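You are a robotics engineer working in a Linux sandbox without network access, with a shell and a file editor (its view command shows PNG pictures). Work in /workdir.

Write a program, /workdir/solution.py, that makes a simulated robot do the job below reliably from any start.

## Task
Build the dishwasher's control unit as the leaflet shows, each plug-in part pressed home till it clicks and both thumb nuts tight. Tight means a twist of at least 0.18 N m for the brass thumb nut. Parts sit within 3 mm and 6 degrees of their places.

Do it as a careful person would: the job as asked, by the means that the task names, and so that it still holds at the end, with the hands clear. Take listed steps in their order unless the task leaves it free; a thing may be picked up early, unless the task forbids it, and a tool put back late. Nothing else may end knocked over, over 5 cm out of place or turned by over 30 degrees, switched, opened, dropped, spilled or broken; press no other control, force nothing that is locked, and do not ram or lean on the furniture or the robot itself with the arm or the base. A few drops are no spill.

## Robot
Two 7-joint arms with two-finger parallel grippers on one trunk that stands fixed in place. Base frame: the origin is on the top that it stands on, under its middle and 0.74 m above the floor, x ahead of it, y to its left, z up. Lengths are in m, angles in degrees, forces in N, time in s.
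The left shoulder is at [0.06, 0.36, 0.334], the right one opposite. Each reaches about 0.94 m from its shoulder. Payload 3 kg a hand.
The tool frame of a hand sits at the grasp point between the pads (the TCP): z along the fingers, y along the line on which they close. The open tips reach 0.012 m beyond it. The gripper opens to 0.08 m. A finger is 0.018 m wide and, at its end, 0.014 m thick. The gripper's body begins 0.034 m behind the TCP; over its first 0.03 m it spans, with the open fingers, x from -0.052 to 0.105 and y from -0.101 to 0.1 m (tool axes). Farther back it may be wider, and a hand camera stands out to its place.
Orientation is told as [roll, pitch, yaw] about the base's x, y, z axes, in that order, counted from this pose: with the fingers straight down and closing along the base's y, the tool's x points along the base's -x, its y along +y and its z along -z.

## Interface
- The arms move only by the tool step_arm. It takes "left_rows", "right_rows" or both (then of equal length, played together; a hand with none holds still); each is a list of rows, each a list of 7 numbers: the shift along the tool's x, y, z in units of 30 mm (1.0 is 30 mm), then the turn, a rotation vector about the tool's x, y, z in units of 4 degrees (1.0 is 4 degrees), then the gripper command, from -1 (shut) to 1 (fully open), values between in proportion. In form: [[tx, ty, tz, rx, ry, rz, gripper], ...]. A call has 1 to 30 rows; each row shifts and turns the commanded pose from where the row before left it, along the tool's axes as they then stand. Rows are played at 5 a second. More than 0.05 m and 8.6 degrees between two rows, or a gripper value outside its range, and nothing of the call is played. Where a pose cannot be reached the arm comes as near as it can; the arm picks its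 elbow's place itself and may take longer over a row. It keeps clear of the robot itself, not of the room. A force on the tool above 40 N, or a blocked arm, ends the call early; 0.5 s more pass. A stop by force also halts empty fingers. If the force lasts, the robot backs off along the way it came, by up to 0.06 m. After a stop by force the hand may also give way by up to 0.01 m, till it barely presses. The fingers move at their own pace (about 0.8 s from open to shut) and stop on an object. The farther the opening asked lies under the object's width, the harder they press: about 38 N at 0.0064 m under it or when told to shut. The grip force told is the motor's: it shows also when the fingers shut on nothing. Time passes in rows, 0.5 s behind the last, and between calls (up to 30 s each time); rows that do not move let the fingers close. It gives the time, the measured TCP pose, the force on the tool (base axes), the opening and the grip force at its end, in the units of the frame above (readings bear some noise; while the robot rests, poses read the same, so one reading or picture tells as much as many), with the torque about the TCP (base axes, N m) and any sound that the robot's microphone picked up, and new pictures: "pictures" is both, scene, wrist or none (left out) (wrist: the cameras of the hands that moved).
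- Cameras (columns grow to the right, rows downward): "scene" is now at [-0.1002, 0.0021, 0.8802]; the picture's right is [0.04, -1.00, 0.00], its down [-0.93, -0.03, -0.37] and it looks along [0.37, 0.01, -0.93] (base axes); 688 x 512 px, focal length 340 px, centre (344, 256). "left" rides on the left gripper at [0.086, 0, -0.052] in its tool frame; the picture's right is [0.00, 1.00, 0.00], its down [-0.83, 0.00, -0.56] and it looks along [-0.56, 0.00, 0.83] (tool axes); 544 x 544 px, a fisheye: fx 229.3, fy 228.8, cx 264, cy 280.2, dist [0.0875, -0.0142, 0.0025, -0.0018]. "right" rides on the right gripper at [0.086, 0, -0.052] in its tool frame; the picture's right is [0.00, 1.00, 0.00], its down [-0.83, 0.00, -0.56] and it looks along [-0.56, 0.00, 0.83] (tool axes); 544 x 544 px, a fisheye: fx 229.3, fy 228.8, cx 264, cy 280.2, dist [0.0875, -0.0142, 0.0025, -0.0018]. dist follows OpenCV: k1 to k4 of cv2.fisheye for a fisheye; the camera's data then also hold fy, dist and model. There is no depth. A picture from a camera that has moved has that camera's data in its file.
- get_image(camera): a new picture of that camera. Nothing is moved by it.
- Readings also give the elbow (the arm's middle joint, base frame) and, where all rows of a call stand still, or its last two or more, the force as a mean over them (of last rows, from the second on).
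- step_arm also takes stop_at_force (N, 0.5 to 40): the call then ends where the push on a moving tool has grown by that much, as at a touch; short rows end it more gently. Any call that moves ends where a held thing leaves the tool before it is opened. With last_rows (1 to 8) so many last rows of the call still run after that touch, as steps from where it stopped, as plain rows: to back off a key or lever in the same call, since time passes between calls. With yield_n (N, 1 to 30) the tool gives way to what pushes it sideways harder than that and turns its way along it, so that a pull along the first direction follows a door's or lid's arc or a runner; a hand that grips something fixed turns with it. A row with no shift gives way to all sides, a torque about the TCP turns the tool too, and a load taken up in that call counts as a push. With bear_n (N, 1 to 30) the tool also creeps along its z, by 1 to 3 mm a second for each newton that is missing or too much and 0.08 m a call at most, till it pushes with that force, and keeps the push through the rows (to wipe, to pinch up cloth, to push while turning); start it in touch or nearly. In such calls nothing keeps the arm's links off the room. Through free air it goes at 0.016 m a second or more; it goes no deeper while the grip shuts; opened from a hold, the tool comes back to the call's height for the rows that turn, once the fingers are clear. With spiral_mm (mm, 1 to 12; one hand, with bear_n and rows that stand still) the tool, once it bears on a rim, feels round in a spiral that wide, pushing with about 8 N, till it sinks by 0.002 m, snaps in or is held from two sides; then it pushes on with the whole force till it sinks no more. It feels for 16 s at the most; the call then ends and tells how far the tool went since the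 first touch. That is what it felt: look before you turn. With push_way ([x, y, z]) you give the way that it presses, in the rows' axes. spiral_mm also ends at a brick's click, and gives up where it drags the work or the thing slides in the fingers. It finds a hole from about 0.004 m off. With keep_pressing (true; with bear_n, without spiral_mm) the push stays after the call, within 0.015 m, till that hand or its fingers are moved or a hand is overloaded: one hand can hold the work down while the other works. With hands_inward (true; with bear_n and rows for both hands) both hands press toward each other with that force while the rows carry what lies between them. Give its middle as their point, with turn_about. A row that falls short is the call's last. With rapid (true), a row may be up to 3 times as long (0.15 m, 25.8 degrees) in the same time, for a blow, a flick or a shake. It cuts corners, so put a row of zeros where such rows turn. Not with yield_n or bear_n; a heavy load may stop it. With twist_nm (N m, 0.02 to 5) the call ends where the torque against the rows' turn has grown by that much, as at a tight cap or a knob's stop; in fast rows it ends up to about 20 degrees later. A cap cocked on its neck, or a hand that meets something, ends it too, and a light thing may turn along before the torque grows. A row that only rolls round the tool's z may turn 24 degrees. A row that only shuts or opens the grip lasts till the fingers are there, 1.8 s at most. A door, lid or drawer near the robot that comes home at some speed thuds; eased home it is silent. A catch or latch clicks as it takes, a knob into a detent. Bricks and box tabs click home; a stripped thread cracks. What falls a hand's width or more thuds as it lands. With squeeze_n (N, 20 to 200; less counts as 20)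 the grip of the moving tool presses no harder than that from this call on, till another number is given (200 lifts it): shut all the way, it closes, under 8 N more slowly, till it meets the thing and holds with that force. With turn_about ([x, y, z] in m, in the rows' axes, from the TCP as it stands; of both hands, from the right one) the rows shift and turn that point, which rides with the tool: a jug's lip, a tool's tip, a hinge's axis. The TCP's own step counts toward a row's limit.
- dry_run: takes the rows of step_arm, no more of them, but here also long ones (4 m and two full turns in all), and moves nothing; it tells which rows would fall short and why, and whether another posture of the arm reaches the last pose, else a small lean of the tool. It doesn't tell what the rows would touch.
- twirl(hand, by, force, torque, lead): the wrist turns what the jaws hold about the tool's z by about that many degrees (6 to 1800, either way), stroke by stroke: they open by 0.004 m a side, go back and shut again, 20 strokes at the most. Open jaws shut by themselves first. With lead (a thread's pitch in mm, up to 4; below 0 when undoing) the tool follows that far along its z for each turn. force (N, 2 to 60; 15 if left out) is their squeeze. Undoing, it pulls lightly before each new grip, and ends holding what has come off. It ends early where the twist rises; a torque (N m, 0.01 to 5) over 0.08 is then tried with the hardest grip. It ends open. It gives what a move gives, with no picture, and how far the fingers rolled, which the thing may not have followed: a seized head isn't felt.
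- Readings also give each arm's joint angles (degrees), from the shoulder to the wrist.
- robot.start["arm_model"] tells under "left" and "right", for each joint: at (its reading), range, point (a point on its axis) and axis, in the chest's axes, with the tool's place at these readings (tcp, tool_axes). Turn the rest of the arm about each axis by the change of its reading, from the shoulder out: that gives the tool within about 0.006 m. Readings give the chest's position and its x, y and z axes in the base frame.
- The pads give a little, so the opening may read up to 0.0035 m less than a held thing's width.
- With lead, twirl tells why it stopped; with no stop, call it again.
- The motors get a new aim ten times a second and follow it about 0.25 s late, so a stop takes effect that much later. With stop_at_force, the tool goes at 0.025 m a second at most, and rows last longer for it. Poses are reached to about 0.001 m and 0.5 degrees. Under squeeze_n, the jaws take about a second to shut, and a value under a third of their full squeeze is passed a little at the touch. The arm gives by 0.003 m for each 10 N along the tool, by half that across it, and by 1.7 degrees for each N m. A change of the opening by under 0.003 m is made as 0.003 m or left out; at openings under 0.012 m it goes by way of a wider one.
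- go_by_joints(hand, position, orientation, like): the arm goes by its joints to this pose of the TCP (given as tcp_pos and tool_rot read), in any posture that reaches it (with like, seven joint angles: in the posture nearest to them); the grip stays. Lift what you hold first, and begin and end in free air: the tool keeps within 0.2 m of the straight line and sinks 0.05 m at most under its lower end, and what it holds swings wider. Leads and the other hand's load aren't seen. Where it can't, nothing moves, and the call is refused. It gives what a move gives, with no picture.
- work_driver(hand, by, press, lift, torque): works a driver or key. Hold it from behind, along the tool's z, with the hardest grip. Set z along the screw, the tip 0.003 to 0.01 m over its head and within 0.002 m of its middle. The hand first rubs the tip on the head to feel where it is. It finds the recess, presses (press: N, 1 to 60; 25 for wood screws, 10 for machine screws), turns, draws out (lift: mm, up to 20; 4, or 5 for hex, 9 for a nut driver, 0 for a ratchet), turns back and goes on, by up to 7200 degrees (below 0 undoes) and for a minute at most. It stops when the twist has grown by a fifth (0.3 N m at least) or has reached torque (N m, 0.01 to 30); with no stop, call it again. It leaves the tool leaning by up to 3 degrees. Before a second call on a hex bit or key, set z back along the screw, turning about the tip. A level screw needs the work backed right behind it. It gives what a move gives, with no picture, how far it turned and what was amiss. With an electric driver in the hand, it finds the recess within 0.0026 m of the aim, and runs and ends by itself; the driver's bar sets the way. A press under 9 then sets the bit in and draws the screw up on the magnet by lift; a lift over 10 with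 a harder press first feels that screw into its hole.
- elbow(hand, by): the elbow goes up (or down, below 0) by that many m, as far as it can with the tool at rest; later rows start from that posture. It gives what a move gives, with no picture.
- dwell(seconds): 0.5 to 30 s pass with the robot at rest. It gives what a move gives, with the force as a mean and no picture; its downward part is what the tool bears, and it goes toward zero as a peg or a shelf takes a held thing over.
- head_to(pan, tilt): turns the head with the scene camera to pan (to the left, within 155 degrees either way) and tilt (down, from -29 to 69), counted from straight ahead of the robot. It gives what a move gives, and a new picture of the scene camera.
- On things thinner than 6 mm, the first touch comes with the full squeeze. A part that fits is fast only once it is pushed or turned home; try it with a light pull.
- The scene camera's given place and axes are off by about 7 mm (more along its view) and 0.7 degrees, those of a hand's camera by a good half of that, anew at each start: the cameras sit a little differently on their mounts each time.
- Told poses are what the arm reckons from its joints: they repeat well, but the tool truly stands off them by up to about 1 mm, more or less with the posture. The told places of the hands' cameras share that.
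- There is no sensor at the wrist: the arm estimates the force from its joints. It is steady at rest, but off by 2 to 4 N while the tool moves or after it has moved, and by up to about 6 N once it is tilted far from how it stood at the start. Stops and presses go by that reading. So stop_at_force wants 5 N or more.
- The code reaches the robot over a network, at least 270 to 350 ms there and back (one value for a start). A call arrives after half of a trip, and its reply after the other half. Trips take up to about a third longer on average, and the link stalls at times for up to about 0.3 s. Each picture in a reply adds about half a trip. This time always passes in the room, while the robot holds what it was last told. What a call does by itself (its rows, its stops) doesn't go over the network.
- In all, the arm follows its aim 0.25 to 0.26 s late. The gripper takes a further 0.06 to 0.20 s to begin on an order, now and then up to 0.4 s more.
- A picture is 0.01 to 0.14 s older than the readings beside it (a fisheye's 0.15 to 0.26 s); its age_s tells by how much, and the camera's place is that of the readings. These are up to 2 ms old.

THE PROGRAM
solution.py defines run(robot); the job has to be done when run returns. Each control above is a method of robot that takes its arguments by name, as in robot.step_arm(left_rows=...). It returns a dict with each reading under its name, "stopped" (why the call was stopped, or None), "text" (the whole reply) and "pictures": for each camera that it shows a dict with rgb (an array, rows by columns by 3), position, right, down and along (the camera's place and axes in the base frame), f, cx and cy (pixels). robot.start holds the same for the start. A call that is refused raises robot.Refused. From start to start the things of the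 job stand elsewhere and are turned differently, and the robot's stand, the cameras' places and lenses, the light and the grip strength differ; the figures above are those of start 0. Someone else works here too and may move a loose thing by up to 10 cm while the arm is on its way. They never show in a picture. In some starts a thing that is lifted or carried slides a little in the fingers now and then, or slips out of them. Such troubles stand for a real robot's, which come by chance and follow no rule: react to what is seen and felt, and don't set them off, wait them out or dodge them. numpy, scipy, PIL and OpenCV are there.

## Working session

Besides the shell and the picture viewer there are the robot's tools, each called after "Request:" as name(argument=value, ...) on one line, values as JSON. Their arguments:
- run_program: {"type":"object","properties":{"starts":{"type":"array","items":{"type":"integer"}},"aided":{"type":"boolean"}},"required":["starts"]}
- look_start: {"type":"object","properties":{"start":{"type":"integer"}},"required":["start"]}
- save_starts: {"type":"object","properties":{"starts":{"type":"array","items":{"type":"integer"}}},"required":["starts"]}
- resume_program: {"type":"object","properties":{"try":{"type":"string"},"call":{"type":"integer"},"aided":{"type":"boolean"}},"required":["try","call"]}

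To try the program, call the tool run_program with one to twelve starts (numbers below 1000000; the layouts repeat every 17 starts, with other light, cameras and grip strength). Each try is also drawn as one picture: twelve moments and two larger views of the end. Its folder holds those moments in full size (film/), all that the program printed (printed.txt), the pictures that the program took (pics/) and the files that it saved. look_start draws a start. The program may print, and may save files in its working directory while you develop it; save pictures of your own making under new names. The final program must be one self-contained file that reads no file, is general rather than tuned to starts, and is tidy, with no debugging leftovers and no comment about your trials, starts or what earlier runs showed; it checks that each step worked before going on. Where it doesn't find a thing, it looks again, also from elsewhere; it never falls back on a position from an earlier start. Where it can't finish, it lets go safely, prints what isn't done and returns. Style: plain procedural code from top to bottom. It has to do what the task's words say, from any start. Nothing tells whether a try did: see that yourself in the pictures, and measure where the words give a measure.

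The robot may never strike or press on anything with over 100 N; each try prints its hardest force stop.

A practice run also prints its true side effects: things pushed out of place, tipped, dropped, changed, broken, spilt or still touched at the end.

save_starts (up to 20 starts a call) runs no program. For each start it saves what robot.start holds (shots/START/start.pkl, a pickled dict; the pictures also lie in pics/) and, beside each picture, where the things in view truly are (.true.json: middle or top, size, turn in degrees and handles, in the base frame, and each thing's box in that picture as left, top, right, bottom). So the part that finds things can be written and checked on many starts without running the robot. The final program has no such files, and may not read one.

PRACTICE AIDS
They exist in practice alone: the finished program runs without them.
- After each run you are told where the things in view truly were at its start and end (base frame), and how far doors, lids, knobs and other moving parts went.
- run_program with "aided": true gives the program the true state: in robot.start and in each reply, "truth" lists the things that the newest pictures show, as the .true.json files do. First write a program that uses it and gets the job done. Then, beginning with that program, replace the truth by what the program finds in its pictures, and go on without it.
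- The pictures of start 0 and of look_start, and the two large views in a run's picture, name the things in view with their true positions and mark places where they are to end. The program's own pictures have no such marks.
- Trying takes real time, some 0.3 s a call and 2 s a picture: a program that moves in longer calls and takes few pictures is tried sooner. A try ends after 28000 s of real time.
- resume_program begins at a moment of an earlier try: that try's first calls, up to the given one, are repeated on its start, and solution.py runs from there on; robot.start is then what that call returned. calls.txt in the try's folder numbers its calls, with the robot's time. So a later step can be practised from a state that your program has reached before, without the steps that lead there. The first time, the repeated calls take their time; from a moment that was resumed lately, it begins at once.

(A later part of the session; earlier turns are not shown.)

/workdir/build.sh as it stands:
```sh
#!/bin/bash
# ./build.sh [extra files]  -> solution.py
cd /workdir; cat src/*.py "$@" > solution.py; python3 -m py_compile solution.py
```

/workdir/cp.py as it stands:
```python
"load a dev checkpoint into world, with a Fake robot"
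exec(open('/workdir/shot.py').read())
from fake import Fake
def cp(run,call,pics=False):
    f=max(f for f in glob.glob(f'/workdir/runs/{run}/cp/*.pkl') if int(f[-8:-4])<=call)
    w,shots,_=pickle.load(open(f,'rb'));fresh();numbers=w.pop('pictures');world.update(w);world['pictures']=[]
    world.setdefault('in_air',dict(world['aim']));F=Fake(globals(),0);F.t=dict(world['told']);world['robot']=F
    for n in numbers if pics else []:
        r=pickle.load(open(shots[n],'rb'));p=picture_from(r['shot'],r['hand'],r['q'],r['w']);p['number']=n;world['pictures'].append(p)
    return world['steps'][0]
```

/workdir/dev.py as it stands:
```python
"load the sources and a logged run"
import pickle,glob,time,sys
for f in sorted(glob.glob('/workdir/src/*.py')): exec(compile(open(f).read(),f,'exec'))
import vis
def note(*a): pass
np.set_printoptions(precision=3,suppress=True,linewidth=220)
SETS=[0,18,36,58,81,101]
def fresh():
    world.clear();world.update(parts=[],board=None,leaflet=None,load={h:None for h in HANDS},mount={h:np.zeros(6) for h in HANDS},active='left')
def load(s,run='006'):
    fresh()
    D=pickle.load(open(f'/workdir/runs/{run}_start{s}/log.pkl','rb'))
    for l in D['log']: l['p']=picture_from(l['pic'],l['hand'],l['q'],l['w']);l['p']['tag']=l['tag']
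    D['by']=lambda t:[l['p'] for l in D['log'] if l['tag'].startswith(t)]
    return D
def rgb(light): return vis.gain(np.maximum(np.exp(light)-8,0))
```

```bash
cd /workdir && cat src/80_handling.py src/90_run.py ex/devlog.py
```

```text
# ---------------------------------------------------------------- handling the parts

TOUCH = 7.0
PRESSES = (14.0, 22.0, 30.0)
PITCH = 1.0 * MM
TIGHT = 0.28


def bar(hand, p, R):
    """Keeps later plans away from a tool pose that didn't work."""
    world["barred"].append((hand, p, R))


def tool_for(hand, p, R):
    """The tool's pose that puts the held part at this pose."""
    _, offset, tilt = world["load"][hand]
    return p - R @ tilt.T @ offset, R @ tilt.T


def held_pose(hand):
    (p, R), (_, offset, tilt) = tcp(hand), world["load"][hand]
    return p + R @ offset, R @ tilt


def height_over(hand, p):
    return tcp(hand)[0][2] - p[2]


def snapped(reply):
    return any(sound in str(reply.get("heard")) for sound in ("snap", "click"))


def rise(hand, **options):
    """Takes the tool straight up to the level at which it last stood in free air."""
    return glide(hand, np.r_[world["aim"][hand][0][:2], world["in_air"][hand][0][2]], **options)


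def let_go(hand, width):
    world["load"][hand] = None
    glide(hand, width=width)


def refit(part, picture):
    spot, rest = spot_of(part)
    spot, strength = fit_spot(part["kind"], rest, spot, [picture], 0.003 if part["margin"] < 3 else 0.0045)
    (p,), (R,) = resting(part["kind"], rest, spot[None])
    note("refit", (p - part["p"]) / MM, round(strength, 2))
    part.update(p=p, R=R, margin=1.0)


def take_hold(part, plan):
    """Brings the fingers round a part and shuts them. Tells whether they hold it."""
    hand, (p, R), (p0, R0) = plan["hand"], plan["grasp"], (part["p"], part["R"])
    carried = hand_solids(plan["width"], plan["load"])
    if not route(hand, plan["before"], plan["after"], carried, surroundings(hand, part)) or not travel(hand, plan["before"]):
        note("no route")
        bar(hand, p, R)
        return False
    above = world["in_air"][hand]
    glide(hand, width=plan["gap"])
    picture = look(hand)
    if part["state"] == "loose":
        refit(part, picture)
    change = part["R"] @ R0.T
    if part["state"] == "missing" or norm(part["p"] - p0) > 0.005 or norm(spin_of(change)) > 8:
        return False
    p, R = part["p"] + change @ (p - p0), change @ R
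    if not glide(hand, p + 0.6 * (above[0] - p), R, stop_at_force=TOUCH)["stopped"]:
        glide(hand, p, R, step=0.004, creep=0.004, stop_at_force=TOUCH)
    if norm(tcp(hand)[0] - p) > (0.006 if plan["rough"] else 0.003):
        note("blocked", (tcp(hand)[0] - p) / MM)
        glide(hand, *above)
        bar(hand, p, R)
        part["state"] = "missing" if part["state"] == "astray" else "loose"
        return False
    glide(hand, width=0)
    if not (0.008 if plan["rough"] else plan["width"] - 0.005) < opening(hand) < plan["width"] + 0.004:
        note("wrong width", opening(hand))
        glide(hand, width=plan["gap"])
        glide(hand, *above)
        bar(hand, p, R)
        part["state"] = "missing"
        return False
    (p, R), tilt = tcp(hand), plan["load"][2]
    world["load"][hand] = (part["kind"], R.T @ (part["p"] - p) * [1, 0, 1], tilt)
    part.update(state="held", R=R @ tilt)
    return True


def set_down(part, plan, goal, certain):
    """Lowers the held part onto the table and lets go. If it isn't certain how it stands, it is looked for anew."""
    hand = plan["hand"]
    p, R = tool_for(hand, *goal)
    glide(hand, np.r_[p[:2], tcp(hand)[0][2]], R)
    if not glide(hand, p + 0.012 * UP, stop_at_force=TOUCH)["stopped"]:
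        glide(hand, p - 0.003 * UP, step=CREEP_STEP, stop_at_force=5)
    note("down", (tcp(hand)[0] - p) / MM)
    tipped = (goal[1].T @ UP) @ (part["R"].T @ UP) < 0.7
    part.update(state="loose" if certain else "missing", p=np.r_[held_pose(hand)[0][:2], goal[0][2]], R=goal[1],
                margin=2.0, since=world["taken"], top_known=not (tipped and KINDS[part["kind"]]["mark"]), fell=False)
    let_go(hand, plan["width"] + 0.01)
    glide(hand, *world["in_air"][hand]) if norm(world["in_air"][hand][0][:2] - p[:2]) > 0.02 else rise(hand)
    picture = look(hand)
    if part["state"] == "loose":
        refit(part, picture)


def push(hand, force, **options):
    """Bears straight down with this force. Tells whether something snapped in."""
    return snapped(glide(hand, rests=6, bear_n=force, push_way=(-UP @ tcp(hand)[1]).tolist(), **options))


def lower(hand, p, R, entry):
    """Lowers the held part towards the tool position p till it touches; its hole begins at entry above p.

    Tells whether the part snapped in."""
    glide(hand, np.r_[p[:2], tcp(hand)[0][2]], R)
    reply = glide(hand, p + (entry + 0.008) * UP, step=0.012, stop_at_force=TOUCH)
    if not reply["stopped"]:
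        reply = glide(hand, p - 0.003 * UP, step=0.0015 if entry < 0.03 else 0.003, stop_at_force=TOUCH)
    note("first stop", (tcp(hand)[0] - p) / MM)
    return snapped(reply)


def feel_in(hand, p, heights):
    """Feels for the hole in a narrow and then a wide spiral, while the tool stays over these heights above p.

    Tells whether the part snapped in."""
    for width, height in zip((4, 8), heights):
        if height_over(hand, p) > height and push(hand, PRESSES[0], spiral_mm=width):
            return True
        note("spiral", (tcp(hand)[0] - p) / MM)
    return False


def plug_in(part, plan, p, R):
    """Presses the held part into its socket till it snaps, at need with the finger tips from above."""
    hand, entry = plan["hand"], RIM_TOP - BOARD_TOP
    home = lower(hand, p, R, entry) or (height_over(hand, p) < entry - 0.0013 and push(hand, PRESSES[0]))
    home = home or feel_in(hand, p, [entry - 0.0022, entry - 0.0015])
    if not home and height_over(hand, p) > entry + 0.006:
        return False
    home = home or any(push(hand, force) for force in PRESSES[1:])
    note("pressed", home, (tcp(hand)[0] - p) / MM)
    if not home and height_over(hand, p) > entry - 0.0015:
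        return False
    top = seat_pose(part["kind"], plan["seat"])[0] + size_of(part["kind"])[2] / 2 * UP
    grip, load, level = tcp(hand), world["load"][hand], world["in_air"][hand][0][2]
    let_go(hand, plan["width"] + 0.004)
    rise(hand)
    if not home:
        glide(hand, np.r_[top[:2], level], tool(heading(-R[:, 0])), width=0.006)
        home = snapped(glide(hand, top + 0.011 * UP, step=0.004, creep=0.012, stop_at_force=TOUCH))
        home = home or any(push(hand, force) for force in PRESSES)
        note("finger tips", home, (tcp(hand)[0] - top) / MM)
        rise(hand)
    if not home:
        glide(hand, np.r_[grip[0][:2], level], grip[1], width=plan["width"] + 0.005)
        glide(hand, grip[0], step=0.004, stop_at_force=TOUCH)
        glide(hand, width=0)
        world["load"][hand] = load
        home = holds_fast(plan)
    return home


def holds_fast(plan):
    """Pulls lightly at a part in its socket. If it stays, it is pressed home and let go."""
    hand = plan["hand"]
    if not glide(hand, tcp(hand)[0] + 0.008 * UP, step=0.001, stop_at_force=6)["stopped"]:
        return False
    note("holds fast")
    push(hand, PRESSES[1])
    let_go(hand, plan["width"] + 0.004)
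    rise(hand)
    return True


def slip_over(part, plan, p, R):
    """Lowers the held spacer or guard over the studs and lets go. Tells whether it is down."""
    hand, entry = plan["hand"], STUD_TOP - LEVELS.get(part["kind"], BOARD_TOP)
    lower(hand, p, R, entry)
    feel_in(hand, p, [0.006, 0.006])
    if not -0.0025 < height_over(hand, p) < 0.01:
        return False
    let_go(hand, plan["width"] + 0.006)
    rise(hand)
    return True


def screw_on(part, plan, p, R):
    """Sets the held nut on its stud and turns it down. Tells whether it is tight."""
    hand = plan["hand"]
    lower(hand, p, R, STUD_TOP - LEVELS["thumb nut"])
    feel_in(hand, p, [0.011, 0.014])
    if not 0.003 < height_over(hand, p) < 0.014:
        return False
    start, turns, tight = tcp(hand)[0], 0.0, False
    world["load"][hand] = None
    for _ in range(14):
        reply = command("twirl", hand=hand, by=540, lead=PITCH / MM, torque=TIGHT)
        turns += reply.get("fingers rolled", 0) / 360
        tight = "torque" in str(reply["stopped"]) and turns > 4.5
        note("twirl", round(turns, 1), (tcp(hand)[0] - p) / MM)
        world["aim"][hand] = tcp(hand)
        glide(hand, np.r_[start[:2], np.clip(start[2] - turns * PITCH, p[2], p[2] + 0.007)], R, plan["width"] + 0.012)
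        if tight:
            break
    rise(hand)
    return tight


def check_board(picture):
    """Corrects the board's place by this picture. Tells whether it shows the board well enough."""
    for reach in (0.005, 0.012):
        spot = locate_board(picture, world["board"], reach)
        note("board", None if spot is None else (spot - world["board"]) / [MM, MM, 1])
        if spot is not None:
            set_board(spot)
            return True
    return False


def put_in(part, plan):
    """Fits the held part. If that fails, it is lifted off again."""
    hand, kind, yaw = plan["hand"], part["kind"], world["board"][2]
    if not (check_board(look(hand)) or world["board_checked"] or kind == "thumb nut"):
        return
    goal = seat_pose(kind, plan["seat"])[0], turn(2, world["board"][2] - yaw) @ plan["goal"][1]
    fitting = {"spacer": slip_over, "guard": slip_over, "thumb nut": screw_on}.get(kind, plug_in)
    if fitting(part, plan, *tool_for(hand, *goal)):
        part.update(state="fitted", p=goal[0], R=goal[1], margin=0.3)
        check_board(look(hand))
    elif world["load"][hand]:
        rise(hand, step=0.012)
    else:
        part.update(state="missing", p=goal[0], fell=True)


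def put_aside(part, plan):
    """Sets the held part down where it was taken, or else at any free place on the table."""
    hand, (_, offset, tilt) = plan["hand"], world["load"][plan["hand"]]
    fixed, shape = surroundings(hand), hand_solids(plan["width"] + 0.01)
    if not part.get("fell") and swing(hand, plan["before"]):
        return set_down(part, plan, (part["p"], part["R"]), False)
    for *middle, yaw, _ in table_goals(part, plan["seat"])(part["R"])[::5]:
        goal = np.array(middle), turn(2, yaw) @ part["R"]
        way = way_in(hand, *tool_for(hand, *goal), shape, fixed, HOVER, True)
        if way and swing(hand, way[1]):
            return set_down(part, plan, goal, False)


def move(part, plan):
    """Carries out a plan. A part that can't be brought to its goal is put aside; one that slips out is missing."""
    hand, in_socket = plan["hand"], part["state"] == "astray" and plan["final"] and KINDS[part["kind"]]["mark"]
    if not take_hold(part, plan):
        return
    try:
        if in_socket and holds_fast(plan):
            part.update(state="fitted", p=plan["goal"][0], R=plan["goal"][1], margin=0.3)
            return
        glide(hand, *world["in_air"][hand], step=0.012)
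        arrived = swing(hand, plan["after"])
        if not arrived:
            bar(hand, *tool_for(hand, *plan["goal"]))
        elif plan["final"]:
            put_in(part, plan)
        else:
            set_down(part, plan, plan["goal"], not plan["rough"])
        if part["state"] == "held":
            note("put back", arrived)
            put_aside(part, plan)
            world["board_checked"] = arrived and find_board_again()
    except Dropped:
        note("lost", held_pose(hand)[0])
        part.update(state="missing", p=held_pose(hand)[0] * [1, 1, 0], fell=True)
        world["load"][hand] = None
        glide(hand, *world["in_air"][hand])
        glide(hand, width=FULL_OPENING)


def plan_rescue(part, seat):
    """A plan for a part that fell on the board: it is fitted if it stands in its seat, else taken to the table."""
    p, R = seat_pose(part["kind"], seat)
    if norm((part["p"] - p)[:2]) > 0.004 or abs(part["R"][2, 2]) < 0.96 or world["rescues"] > 1:
        return plan_shifting(part, seat)
    world["rescues"] += 1
    if not KINDS[part["kind"]]["round"] and abs(part["R"][:, 0] @ R[:, 0]) < 0.98:
        return plan_shifting(part, seat)
    part.update(p=np.r_[p[:2], part["p"][2]], R=R)
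    if part["kind"] in ("spacer", "guard") and norm(part["p"] - p) < 0.006:
        part.update(state="fitted", p=p, margin=0.3)
        return None
    return plan_fitting(part, seat)


def fit(kind, seat):
    """Gets a part of this kind into its seat. Tells whether it is there."""
    world.update(barred=[], board_checked=False, rescues=0)
    for _ in range(24):
        checkpoint()
        find_missing(kind)
        choices = [part for part in world["parts"] if part["kind"] == kind and part["state"] in ("loose", "astray")]
        choices.sort(key=lambda part: (part["state"] == "loose", not is_upright(part),
                                       norm(part["p"] - seat_pose(kind, seat)[0])))
        for part in choices:
            if part["state"] == "loose" and not part["top_known"]:
                inspect(part)
            planner = {"loose": plan_move, "astray": plan_rescue}.get(part["state"])
            plan = planner and planner(part, seat)
            note("plan", kind, seat, part["p"], part["R"][:, 2].round(1), plan and (plan["hand"], plan["final"], plan["rough"] and "rough", round(plan["cost"], 1)))
            if plan:
                move(part, dict(plan, seat=seat))
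            if part["state"] == "fitted":
                return True
            if plan or part["state"] == "missing":
                break
        else:
            if not world["barred"]:
                return False
            world["barred"] = []
        if any(world["load"].values()):
            return False
    return False


# ---------------------------------------------------------------- the job

def run(robot):
    world.clear()
    world.update(robot=robot, told=dict(robot.start), parts=[], board=None, leaflet=None, active="left", pictures=[],
                 taken=0, barred=[], load={hand: None for hand in HANDS}, grip={hand: 1.0 for hand in HANDS},
                 mount={hand: np.zeros(6) for hand in HANDS})
    world.update(aim={hand: tcp(hand) for hand in HANDS}, in_air={hand: tcp(hand) for hand in HANDS})
    world["parts"] = [dict(kind=kind, state="missing") for kind in KINDS for _ in KINDS[kind]["seats"]]
    world["steps"] = [(kind, seat) for kind in KINDS for seat in KINDS[kind]["seats"]]
    if not resume():
        for hand in HANDS:
            p, R = tcp(hand)
            glide(hand, np.r_[p[:2], max(p[2], 0.33)])
        if not take_stock():
            print("Not done: the board and the leaflet could not be found.")
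            return
        find_missing()
    while world["steps"] and not enough() and fit(*world["steps"][0]):
        world["steps"].pop(0)
    checkpoint()
    for hand in HANDS:
        park(hand)
    if world["steps"]:
        print("Not done:", ", ".join(kind for kind, _ in world["steps"]))

# ======== dev only
import pickle, os, json, time, glob, traceback
np.set_printoptions(precision=3, suppress=True, linewidth=200)
CFG = json.load(open('/workdir/cfg.json'))
DEV = dict(calls=0, shots={}, f=open('log.txt', 'w', buffering=1), g=open('swings.txt', 'w', buffering=1), t0=time.process_time())
def fmt(v, n): return ','.join('%.*f' % (n, x) for x in v)
def note(*a): print('   #', *[str(x).replace('np.float64', '') for x in a], file=DEV['f'])
PLAIN = ('stopped', 'text', 'time_s', 'truth', 'pictures', 'chest position', 'chest axes', 'head pan, tilt', 'taken')
def short(t): return t.split('(')[0] + 'touch' if 'changed by as much' in t else t
class Spy:
    def __init__(s, robot): s.r = robot; s.Refused = robot.Refused; s.start = robot.start
    def __getattr__(s, name):
        def call(**a):
            DEV['calls'] += 1
            h = a.get('hand') or a.get('camera') or ('left' if 'left_rows' in a else 'right')
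            q0 = joints(h)
            def swung(ok, q1):
                if name == 'go_by_joints': print(json.dumps([DEV['calls'], h, ok, list(q0), a['like'], list(q1), list(joints(OTHER[h])), opening(h)]), file=DEV['g'])
            try: r = getattr(s.r, name)(**a)
            except s.Refused as e:
                swung(0, q0); print(DEV['calls'], name, h, 'REFUSED', str(e)[:150], fmt(q0, 0), '->', fmt(a.get('like', []), 0), file=DEV['f']); raise
            swung(1, r.get(h + '_joint angles'))
            if name == 'get_image':
                rec = dict(shot=r['pictures'][h], hand=h, q={k: joints(k) for k in HANDS}, w=opening(h), tcp=tcp(h), load=world['load'][h], truth=r.get('truth'), board=world['board'], leaflet=world['leaflet'], mount=world['mount'], parts=[dict(p) for p in world['parts']], steps=list(world['steps']), call=DEV['calls'])
                os.makedirs('shots', exist_ok=True); fn = os.path.abspath('shots/%03d.pkl' % world['taken']); pickle.dump(rec, open(fn, 'wb')); DEV['shots'][world['taken']] = fn
                print(DEV['calls'], 'pic', world['taken'], h, file=DEV['f']); return r
            rows = a.get(h + '_rows'); opts = ' '.join('%s=%s' % (k[:6], v) for k, v in a.items() if k not in ('hand', 'position', 'orientation', 'like') and not k.endswith('rows'))
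            extra = {k: v for k, v in r.items() if k not in PLAIN and not k.startswith(('left_', 'right_')) and 'joints allow' not in k and not k.startswith('stopped in')}
            if 'time_s' in r:
                print(DEV['calls'], '%.0fs' % r['time_s'], name[:5], h[0], (len(rows), round(rows[-1][6], 2)) if rows else '', opts or '', 'p', fmt(np.array(r[h + '_tcp_pos']) * 1000, 1), 'r', fmt(r[h + '_tool_rot'], 1), 'F', fmt(r[h + '_force'], 0), 'T', fmt(r[h + '_wrist_torque'], 2), 'w %.1f' % (r[h + '_grip_width'] * 1000), 'STOP: %s' % short(r['stopped']) if r['stopped'] else '', extra or '', file=DEV['f'])
            else: print(DEV['calls'], name, r['text'][:200], file=DEV['f'])
            return r
        return call
def checkpoint():
    w = {k: v for k, v in world.items() if k not in ('robot', 'pictures', 'bare_board')}
    w['pictures'] = [p['number'] for p in world['pictures']]
    os.makedirs('cp', exist_ok=True); pickle.dump((w, DEV['shots'], DEV['calls']), open('cp/%04d.pkl' % DEV['calls'], 'wb'))
    note('checkpoint call', DEV['calls'], 'cpu %.0f' % (time.process_time() - DEV['t0']), world['steps'][:1])
def bare(shots):
    world['bare_board'] = []; world.setdefault('in_air', dict(world['aim']))
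    for n in range(14, 24):
        r = pickle.load(open(shots[n], 'rb')); p = picture_from(r['shot'], r['hand'], r['q'], r['w']); p['number'] = n; world['bare_board'].append(p)
    if 'at_first' not in world:
        w = pickle.load(open(sorted(glob.glob(os.path.dirname(shots[14]) + '/../cp/*.pkl'))[0], 'rb'))[0]; keep = world['parts']; world['parts'] = w['parts']; world['at_first'] = w['board'], part_solids(); world['parts'] = keep
def resume():
    if not CFG.get('resume') or world['told']['time_s'] < 1: return False
    w, DEV['shots'], DEV['calls'] = pickle.load(open('/workdir/runs/' + CFG['resume'], 'rb'))
    numbers = w.pop('pictures'); told = world['told']; world.update(w); world['told'].update({k: v for k, v in told.items() if k != 'pictures'})
    for n in numbers:
        r = pickle.load(open(DEV['shots'][n], 'rb')); p = picture_from(r['shot'], r['hand'], r['q'], r['w']); p['number'] = n; world['pictures'].append(p)
    bare(DEV['shots'])
    if 'only' in CFG: world['steps'] = [s for s in world['steps'] if s[0] in CFG['only']]
    return True
def enough():
    DEV['n'] = DEV.get('n', 0) + 1
    return DEV['n'] > CFG.get('count', 99)
_run = run
def run(robot):
    try: _run(Spy(robot))
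    except Exception: traceback.print_exc(file=DEV['f']); print(traceback.format_exc()[-600:])
    print('t', world['told']['time_s'], 'cpu %.0f' % (time.process_time() - DEV['t0']))

_put_in = put_in
def put_in(part, plan):
    "dev: drop the part over the board on purpose"
    key = (part['kind'], plan['seat'])
    if CFG.get('drop') and DEV.setdefault('dropped', []).count(key) < CFG['drop']:
        DEV['dropped'].append(key); h = plan['hand']; g = np.random.default_rng(DEV['calls'])
        if g.random() < .6: glide(h, tcp(h)[0] + np.r_[g.normal(size=2) * .02, .02])
        load = world['load'][h]; let_go(h, plan['width'] + .012); world['load'][h] = load; note('DROP'); glide(h, width=0)
    return _put_in(part, plan)
```

```bash
cd /workdir && pkill -f t10.py; cat t10.py; cat lg.sh ins.py shot.py; ls runs
```

```text
"plan the whole job offline from the first checkpoint of each layout: t10.py N[:seed] ..."
exec(open('/workdir/cp.py').read())
import json,copy
RUNS={0:'007_start0',1:'010_start18',3:'010_start20',7:'010_start24',9:'010_start26',12:'010_start29',**{n:f'012_start{n}' for n in (2,4,5,6,8,10)},**{n:f'013_start{n}' for n in (11,13,14,15,16)}}
def setup(n,seed=0):
    run=RUNS[n];cp(run,min(int(f[-8:-4]) for f in glob.glob(f'/workdir/runs/{run}/cp/*.pkl')))
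    T=sum([json.load(open(p))['things'] for p in glob.glob(f'/workdir/shots/{n}/pics/*.true.json')],[]);rng=np.random.default_rng(seed)
    for pt in world['parts']:
        assert pt['state']=='loose',pt
        if abs(pt['R'][2,2])<.5:
            x=min(T,key=lambda x:norm(np.array(x['centre'])-pt['p']))
            top=turn(2,x['yaw'])@[1 if 'jumper' in pt['kind'] else -1,0,0]
            if (rng.random()<.5) if seed else pt['R'][:,2]@top<0: pt['R']=pt['R']@turn(1,180)
        pt.update(top_known=True,margin=1.5)
    if seed:
        for pt in world['parts']:
            for _ in range(20 if pt['kind']!='guard' and rng.random()<.4 else 0):
                p=pt['p']+turn(2,rng.uniform(0,360))@[rng.uniform(.04,.1),0,0];R=turn(2,rng.uniform(-40,40))@pt['R']
                if clearance(placed(shape_of(pt['kind']),p,R),np.r_[STAND,furnishings(),part_solids(pt)])>.022: pt.update(p=p,R=R);break
def fake_move(pt,pl):
    h=pl['hand'];F=world['robot']
    onward = route(h, pl["before"], pl["after"], hand_solids(pl["width"], pl["load"]), surroundings(h, pt))
    ok=onward is not None and travel(h,pl['before'])
    if not ok: bar(h,*pl['grasp']);return h[0]+('!b ' if onward is None else '!a ')
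    F.put(h,pl['before']);world['told'].update(F.t);pt['state']='held';world['load'][h]=pl['load'];F.t[h+'_grip_width']=world['told'][h+'_grip_width']=pl['width']
    ok2=swing(h,pl['after']);F.put(h,pl['after']);world['told'].update(F.t);world['load'][h]=None;pt['state']='loose'
    txt='%s%s%.1f%s%s '%(h[0],'F' if pl['final'] else 'R' if pl['rough'] else 'T' if abs((pl['goal'][1].T@UP)@(pt['R'].T@UP))<.5 else 'M',pl['cost'],'' if ok else '!a','' if ok2 else '!b')
    pt['p'],pt['R']=pl['goal'];pt['done']=pl['final'];return txt
def whole(n,seed=0,until=None):
    setup(n,seed);t=time.time();out=[];moves=0
    for k,seat in world['steps']:
        pt=min((p for p in loose_parts() if p['kind']==k),key=lambda part:(not is_upright(part), norm(part["p"] - seat_pose(k, seat)[0])))
        if until:
            if (k,seat)==until or k==until: return pt,seat
            p,R=seat_pose(k,seat);pt.update(p=p,R=R,state='fitted',margin=.3);continue
        txt=k[:3]+':'
        world['barred']=[]
        for i in range(13):
            pl=plan_move(pt,seat) if i<12 else None
            if pl is None: txt+='FAIL(%.3f,%.3f)'%tuple(pt['p'][:2]);pt['p'],pt['R']=seat_pose(k,seat);break
            txt+=fake_move(pt,pl);moves+=1
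            if pt.get('done'): break
        pt.update(state='fitted',margin=.3)
        if VERBOSE or '!' in txt or 'FAIL' in txt or i>2 or 'R' in txt or any(float(x[2:].split('!')[0])>7 for x in txt[4:].split()): out.append(txt.strip())
    print(f'{n}:{seed}',round(time.time()-t),'s',moves,'moves',' | '.join(out),flush=True)
VERBOSE=False
if __name__=='__main__':
    for a in sys.argv[1:]: whole(*map(int,a.split(':')))
#!/bin/bash
# lg.sh run [width] -> notes, hard stops and sounds only
grep -E "#|STOP|heard|REFUSED|Error|File" runs/$1/log.txt | grep -vE "checkpoint|touch $|touch \{'stops|# (refit|down|board \[)" | sed -E "s/ r [-0-9.,]+ F/ F/; s/ T [-0-9.,]+//; s/push_w=\[[^]]*\]//; s/ +/ /g; s/'stops so far[^}]*//" | cut -c1-${2:-200}
"one line per insertion"
import sys,re
for r in sys.argv[1:]:
    print('==',r);out=''
    for l in open(f'/workdir/runs/{r}/log.txt'):
        z=lambda:' '.join('%.1f'%float(x) for x in re.findall(r'-?\d+\.?\d*(?:e-?\d+)?',l[l.index('['):l.index(']')]))
        if '# plan' in l and 'True' in l:
            if '|' in out: print(out)
            out=re.match(r'\s*# plan ([a-z ]+)',l)[1][:7]
        elif '# first stop' in l: out+=' | stop '+z()
        elif '# spiral' in l: out+=' =>'+z()
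        elif '# pressed' in l or '# finger tips' in l: out+=' | '+('P ' if 'pressed' in l else 'TIPS ')+('ok ' if 'True' in l else 'NO ')+z()
        elif '# twirl' in l: out+=' t'+l.split()[2]+':'+z().split()[-1]
        elif 'bear_n=' in l:
            out+=' %s%d@%s'%('S' if 'spiral' in l else 'b',float(re.search(r'bear_n=([\d.]+)',l)[1]),re.search(r' p \S+,\S+,(\S+)',l)[1])+('*' if 'snap' in l else '')
    if '|' in out: print(out)
"helpers to look at the pictures that a dev run saved"
exec(open('/workdir/dev.py').read())
import dev_draw
def rec(run,n):
    r=pickle.load(open(f'/workdir/runs/{run}/shots/{n:03d}.pkl','rb'));fresh()
    world.update(parts=r['parts'],board=r['board'],leaflet=r['leaflet'],mount=r['mount'])
    h=r['hand'];world['load'][h]=r['load'];world['told']={h+'_tcp_pos':r['tcp'][0],h+'_tool_rot':Rotation.from_matrix(r['tcp'][1]@DOWNWARD).as_euler('xyz',degrees=True),h+'_grip_width':r['w']}
    r['p']=picture_from(r['shot'],r['hand'],r['q'],r['w']);eye,ax=camera(r['p'])
    r['cam']=dict(r['shot'],position=eye,right=ax[:,0],down=ax[:,1],along=ax[:,2]);return r
def zoom(r,c=None,size=.08,N=320,solids=None,text=''):
    "pinhole crop about a point, with solids drawn in"
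    cam=r['cam'];c=r['tcp'][0]+r['tcp'][1][:,2]*.012 if c is None else np.array(c,float)
    d=c-cam['position'];D=norm(d);d=d/D;u=cam['right']-d*(d@cam['right']);u/=norm(u);v=np.cross(d,u)
    im=np.ascontiguousarray(vis.gain(vis.plane(cam,c,u,v,N,N,size/N),99.7,.7))
    if solids is not None: dev_draw.draw(im,dict(position=cam['position'],right=u,down=v,along=d,f=D*N/size,cx=N/2,cy=N/2),solids)
    return vis.label(im,text)
def held(r):
    k,o,t=r['load'];p,R=r['tcp'];return placed(shape_of(k,0),p+R@o,R@t)
002_start16
003_start0
004_start0
005_start0
005_start8
006_start0
006_start101
006_start18
006_start36
006_start58
006_start81
007_start0
008_start0
009_start0
010_start18
010_start20
010_start24
010_start26
010_start29
011_start0
011_start17
012_start10
012_start2
012_start4
012_start5
012_start6
012_start8
013_start11
013_start13
013_start14
013_start15
013_start16
```

View /workdir/start0/pics/000_scene.png

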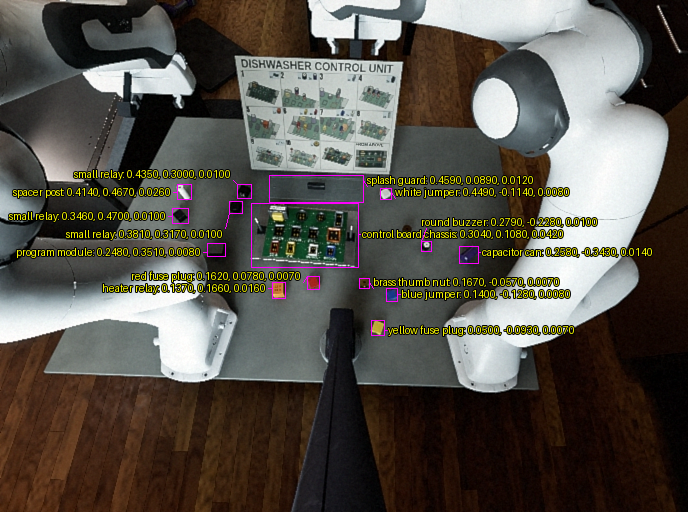

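```bash
cd /workdir && echo '{}' > cfg.json && ./build.sh ex/devlog.py && (OMP_NUM_THREADS=1 OPENBLAS_NUM_THREADS=1 nohup nice -n 15 python3 t10.py 2 1 3 0 5 7 8 10 11 12 13 14 15 2:1 1:1 3:1 0:1 4:1 5:1 6:1 7:1 8:1 9:1 10:1 11:1 12:1 13:1 14:1 15:1 16:1 > /tmp/a.txt 2>&1 &)
```

```text
(no output)
```

Request:
run_program(starts=[19,23,33,37,35])

```text
start 19: the program ran to its end; ended at 2727 s after 1229 calls; force stops 1, the hardest at 42 N; side effects: none; picture: runs/014_start19/film.png
truly, at the start (base frame, m): control board chassis middle [0.233, 0.064, 0.042], turned -2.0 degrees; spacer post middle [0.4, 0.219, 0.026], turned 42.0 degrees; spacer post middle [0.453, 0.295, 0.026], turned 5.0 degrees; splash guard middle [0.449, -0.013, 0.012], turned -96.0 degrees; small relay middle [0.228, 0.256, 0.01], turned -88.0 degrees; small relay middle [0.334, 0.496, 0.01], turned 115.0 degrees; heater relay middle [0.295, 0.312, 0.016], turned 28.0 degrees; red fuse plug middle [0.344, -0.08, 0.007], turned 128.0 degrees; yellow fuse plug middle [0.408, -0.205, 0.007], turned 174.0 degrees; white jumper middle [0.172, -0.234, 0.008], turned -74.0 degrees; blue jumper middle [0.287, -0.085, 0.008], turned 143.0 degrees; program module middle [0.379, 0.308, 0.008], turned -156.0 degrees; capacitor can middle [0.299, -0.234, 0.014], turned 125.0 degrees; round buzzer middle [0.311, -0.292, 0.01], turned -21.0 degrees; brass thumb nut middle [0.501, -0.275, 0.007], turned 166.0 degrees; brass thumb nut middle [0.206, -0.122, 0.007], turned 90.0 degrees
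truly, at the end (base frame, m): control board chassis middle [0.233, 0.062, 0.042], turned -2.0 degrees; spacer post middle [0.454, 0.296, 0.026], turned 5.0 degrees; splash guard middle [0.449, -0.013, 0.012], turned -96.0 degrees; small relay middle [0.157, 0.066, 0.027], turned -1.0 degrees; small relay middle [0.253, 0.061, 0.026], turned -1.0 degrees; small relay middle [0.205, 0.063, 0.026], turned 179.0 degrees; heater relay middle [0.311, 0.06, 0.028], turned -2.0 degrees; red fuse plug middle [0.151, 0.015, 0.025], turned -2.0 degrees; yellow fuse plug middle [0.195, 0.013, 0.025], turned -2.0 degrees; white jumper middle [0.257, 0.011, 0.028], turned -2.0 degrees; blue jumper middle [0.305, 0.01, 0.028], turned -2.0 degrees; program module middle [0.322, 0.109, 0.028], turned -1.0 degrees; capacitor can middle [0.216, 0.115, 0.034], turned -15.0 degrees; round buzzer middle [0.27, 0.113, 0.022], turned 75.0 degrees; brass thumb nut middle [0.501, -0.275, 0.007], turned 166.0 degrees; brass thumb nut middle [0.206, -0.122, 0.007], turned 90.0 degrees
Not done: spacer, spacer, guard, thumb nut, thumb nut
t 2726.8 cpu 487

start 23: the program ran to its end; ended at 2363 s after 1179 calls; force stops 0; side effects: none; picture: runs/014_start23/film.png
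truly, at the start (base frame, m): control board chassis middle [0.241, 0.156, 0.042], turned 2.0 degrees; spacer post middle [0.171, 0.354, 0.026], turned -166.0 degrees; spacer post middle [0.358, 0.398, 0.026], turned 82.0 degrees; splash guard middle [0.465, 0.0, 0.012], turned -91.0 degrees; small relay middle [0.461, 0.188, 0.01], turned 92.0 degrees; small relay middle [0.433, 0.306, 0.01], turned -120.0 degrees; small relay middle [0.37, 0.505, 0.01], turned -29.0 degrees; heater relay middle [0.296, 0.394, 0.016], turned -92.0 degrees; red fuse plug middle [0.32, -0.35, 0.007], turned 179.0 degrees; yellow fuse plug middle [0.223, -0.168, 0.007], turned -14.0 degrees; white jumper middle [0.252, -0.28, 0.008], turned 109.0 degrees; blue jumper middle [0.194, -0.067, 0.008], turned -42.0 degrees; program module middle [0.501, 0.362, 0.008], turned 94.0 degrees; capacitor can middle [0.17, -0.274, 0.014], turned -59.0 degrees; round buzzer middle [0.316, -0.001, 0.01], turned 51.0 degrees; brass thumb nut middle [0.296, -0.123, 0.007], turned 134.0 degrees
truly, at the end (base frame, m): control board chassis middle [0.242, 0.155, 0.042], turned 2.0 degrees; spacer post middle [0.171, 0.354, 0.026], turned -166.0 degrees; spacer post middle [0.117, 0.151, 0.038], turned 112.0 degrees; splash guard middle [0.465, 0.0, 0.012], turned -91.0 degrees; small relay middle [0.166, 0.153, 0.026], turned -178.0 degrees; small relay middle [0.214, 0.154, 0.026], turned -178.0 degrees; small relay middle [0.262, 0.155, 0.026], turned 1.0 degrees; heater relay middle [0.319, 0.157, 0.028], turned -178.0 degrees; red fuse plug middle [0.164, 0.102, 0.025], turned 2.0 degrees; yellow fuse plug middle [0.208, 0.104, 0.025], turned -179.0 degrees; white jumper middle [0.27, 0.105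, 0.028], turned 1.0 degrees; blue jumper middle [0.318, 0.107, 0.028], turned 2.0 degrees; program module middle [0.329, 0.207, 0.029], turned 2.0 degrees; capacitor can middle [0.223, 0.206, 0.034], turned -47.0 degrees; round buzzer middle [0.277, 0.208, 0.022], turned 53.0 degrees; brass thumb nut middle [0.296, -0.123, 0.007], turned 134.0 degrees
Not done: spacer, guard, thumb nut, thumb nut
t 2362.9 cpu 273

start 33: the program ran to its end; ended at 2639 s after 960 calls; force stops 0; side effects: none; picture: runs/014_start33/film.png
truly, at the start (base frame, m): control board chassis middle [0.223, -0.063, 0.042], turned 137.0 degrees; spacer post middle [-0.091, -0.038, 0.026], turned -43.0 degrees; spacer post middle [-0.082, 0.199, 0.026], turned -163.0 degrees; splash guard middle [0.343, 0.032, 0.012], turned -44.0 degrees; small relay middle [0.024, 0.096, 0.01], turned 20.0 degrees; small relay middle [0.001, 0.167, 0.01], turned 143.0 degrees; small relay middle [0.184, 0.186, 0.01], turned 27.0 degrees; heater relay middle [0.073, 0.047, 0.016], turned 29.0 degrees; red fuse plug middle [0.306, -0.322, 0.007], turned -140.0 degrees; yellow fuse plug middle [0.575, -0.101, 0.007], turned -92.0 degrees; white jumper middle [0.138, -0.228, 0.008], turned 33.0 degrees; blue jumper middle [0.468, -0.097, 0.008], turned 66.0 degrees; program module middle [0.068, 0.183, 0.008], turned 100.0 degrees; capacitor can middle [0.493, -0.277, 0.014], turned 121.0 degrees; round buzzer middle [0.481, -0.441, 0.01], turned -26.0 degrees; brass thumb nut middle [0.429, -0.199, 0.007], turned 12.0 degrees
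truly, at the end (base frame, m): control board chassis middle [0.223, -0.061, 0.042], turned 137.0 degrees; spacer post middle [0.315, -0.146, 0.038], turned 108.0 degrees; spacer post middle [0.13, 0.024, 0.038], turned 79.0 degrees; splash guard middle [0.223, -0.063, 0.076], turned 137.0 degrees; small relay middle [0.243, -0.08, 0.026], turned -43.0 degrees; small relay middle [0.208, -0.048, 0.026], turned -43.0 degrees; small relay middle [0.279, -0.113, 0.026], turned -43.0 degrees; heater relay middle [0.165, -0.009, 0.029], turned -43.0 degrees; red fuse plug middle [0.315, -0.079, 0.025], turned -41.0 degrees; yellow fuse plug middle [0.283, -0.049, 0.025], turned -43.0 degrees; white jumper middle [0.237, -0.007, 0.028], turned -43.0 degrees; blue jumper middle [0.202, 0.026, 0.028], turned 137.0 degrees; program module middle [0.124, -0.039, 0.028], turned -43.0 degrees; capacitor can middle [0.201, -0.113, 0.035], turned -73.0 degrees; round buzzer middle [0.161, -0.075, 0.022], turned -85.0 degrees; brass thumb nut middle [0.315, -0.147, 0.074], turned -24.0 degrees
t 2638.4 cpu 522

start 37: the program ran to its end; ended at 2017 s after 756 calls; force stops 0; side effects: none; picture: runs/014_start37/film.png
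truly, at the start (base frame, m): control board chassis middle [0.281, 0.025, 0.042], turned -90.0 degrees; spacer post middle [0.392, 0.26, 0.026], turned -90.0 degrees; spacer post middle [0.2, 0.282, 0.026], turned 118.0 degrees; splash guard middle [0.45, -0.066, 0.012], turned -84.0 degrees; small relay middle [0.331, 0.246, 0.01], turned 98.0 degrees; small relay middle [0.157, 0.2, 0.01], turned 137.0 degrees; small relay middle [0.377, 0.318, 0.01], turned -84.0 degrees; heater relay middle [0.482, 0.272, 0.016], turned -143.0 degrees; red fuse plug middle [0.159, -0.165, 0.007], turned -72.0 degrees; yellow fuse plug middle [0.247, -0.196, 0.007], turned -62.0 degrees; white jumper middle [0.422, -0.241, 0.008], turned 19.0 degrees; blue jumper middle [0.138, -0.114, 0.008], turned -149.0 degrees; program module middle [0.269, 0.432, 0.008], turned 23.0 degrees; capacitor can middle [0.267, -0.328, 0.014], turned 124.0 degrees; round buzzer middle [0.477, -0.264, 0.01], turned 73.0 degrees; brass thumb nut middle [0.255, -0.486, 0.007], turned -28.0 degrees
truly, at the end (base frame, m): control board chassis middle [0.279, 0.025, 0.042], turned -91.0 degrees; spacer post middle [0.277, -0.101, 0.038], turned -144.0 degrees; splash guard middle [0.279, 0.025, 0.076], turned -91.0 degrees; small relay middle [0.28, 0.101, 0.026], turned -91.0 degrees; small relay middle [0.279, 0.053, 0.026], turned 90.0 degrees; small relay middle [0.279, 0.005, 0.026], turned 90.0 degrees; heater relay middle [0.279, -0.053, 0.028], turned -90.0 degrees; red fuse plug middle [0.23, 0.106, 0.025], turned 89.0 degrees; yellow fuse plug middle [0.23, 0.062, 0.025], turned 89.0 degrees; white jumper middle [0.229, 0.0, 0.028], turned -91.0 degrees; blue jumper middle [0.228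, -0.048, 0.028], turned 90.0 degrees; program module middle [0.328, -0.064, 0.028], turned 90.0 degrees; capacitor can middle [0.331, 0.042, 0.034], turned 177.0 degrees; round buzzer middle [0.331, -0.012, 0.022], turned 116.0 degrees; brass thumb nut middle [0.277, -0.101, 0.074], turned -12.0 degrees; brass thumb nut middle [0.281, 0.151, 0.074], turned -43.0 degrees
t 2016.8 cpu 158

start 35: the program ran to its end; ended at 1881 s after 834 calls; force stops 0; side effects: none; picture: runs/014_start35/film.png
truly, at the start (base frame, m): control board chassis middle [0.298, -0.002, 0.042], turned 96.0 degrees; spacer post middle [0.349, 0.238, 0.026], turned 155.0 degrees; spacer post middle [0.423, 0.27, 0.026], turned -23.0 degrees; splash guard middle [0.46, -0.026, 0.012], turned -91.0 degrees; small relay middle [0.467, 0.191, 0.01], turned -78.0 degrees; small relay middle [0.168, -0.024, 0.01], turned 96.0 degrees; heater relay middle [0.082, 0.182, 0.016], turned -86.0 degrees; red fuse plug middle [0.177, -0.3, 0.007], turned 29.0 degrees; yellow fuse plug middle [0.415, -0.311, 0.007], turned -62.0 degrees; white jumper middle [0.212, -0.221, 0.008], turned 68.0 degrees; blue jumper middle [0.363, -0.291, 0.008], turned 122.0 degrees; program module middle [0.391, 0.19, 0.008], turned 83.0 degrees; round buzzer middle [0.457, -0.373, 0.01], turned -11.0 degrees; brass thumb nut middle [0.402, -0.223, 0.007], turned 164.0 degrees; brass thumb nut middle [0.494, -0.272, 0.007], turned -80.0 degrees; control unit leaflet middle [0.614, -0.02, 0.133], turned -90.0 degrees
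truly, at the end (base frame, m): control board chassis middle [0.286, -0.002, 0.042], turned 95.0 degrees; spacer post middle [0.349, 0.238, 0.026], turned 155.0 degrees; spacer post middle [0.423, 0.27, 0.026], turned -23.0 degrees; splash guard middle [0.46, -0.026, 0.012], turned -91.0 degrees; small relay middle [0.284, 0.018, 0.026], turned -85.0 degrees; small relay middle [0.288, -0.029, 0.026], turned -84.0 degrees; small relay middle [0.292, -0.078, 0.026], turned -85.0 degrees; heater relay middle [0.279, 0.076, 0.028], turned -86.0 degrees; red fuse plug middle [0.44, -0.35, 0.013], turned -30.0 degrees; yellow fuse plug middle [0.338, -0.033, 0.025], turned 95.0 degrees; white jumper middle [0.212, -0.221, 0.008], turned 68.0 degrees; blue jumper middle [0.363, -0.291, 0.008], turned 122.0 degrees; program module middle [0.228, 0.082, 0.028], turned 95.0 degrees; capacitor can middle [0.236, -0.024, 0.034], turned -6.0 degrees; round buzzer middle [0.231, 0.03, 0.022], turned 84.0 degrees; brass thumb nut middle [0.402, -0.223, 0.007], turned 164.0 degrees
Not done: red fuse, blue jumper, white jumper, spacer, spacer, guard, thumb nut, thumb nut
t 1881.1 cpu 231
```

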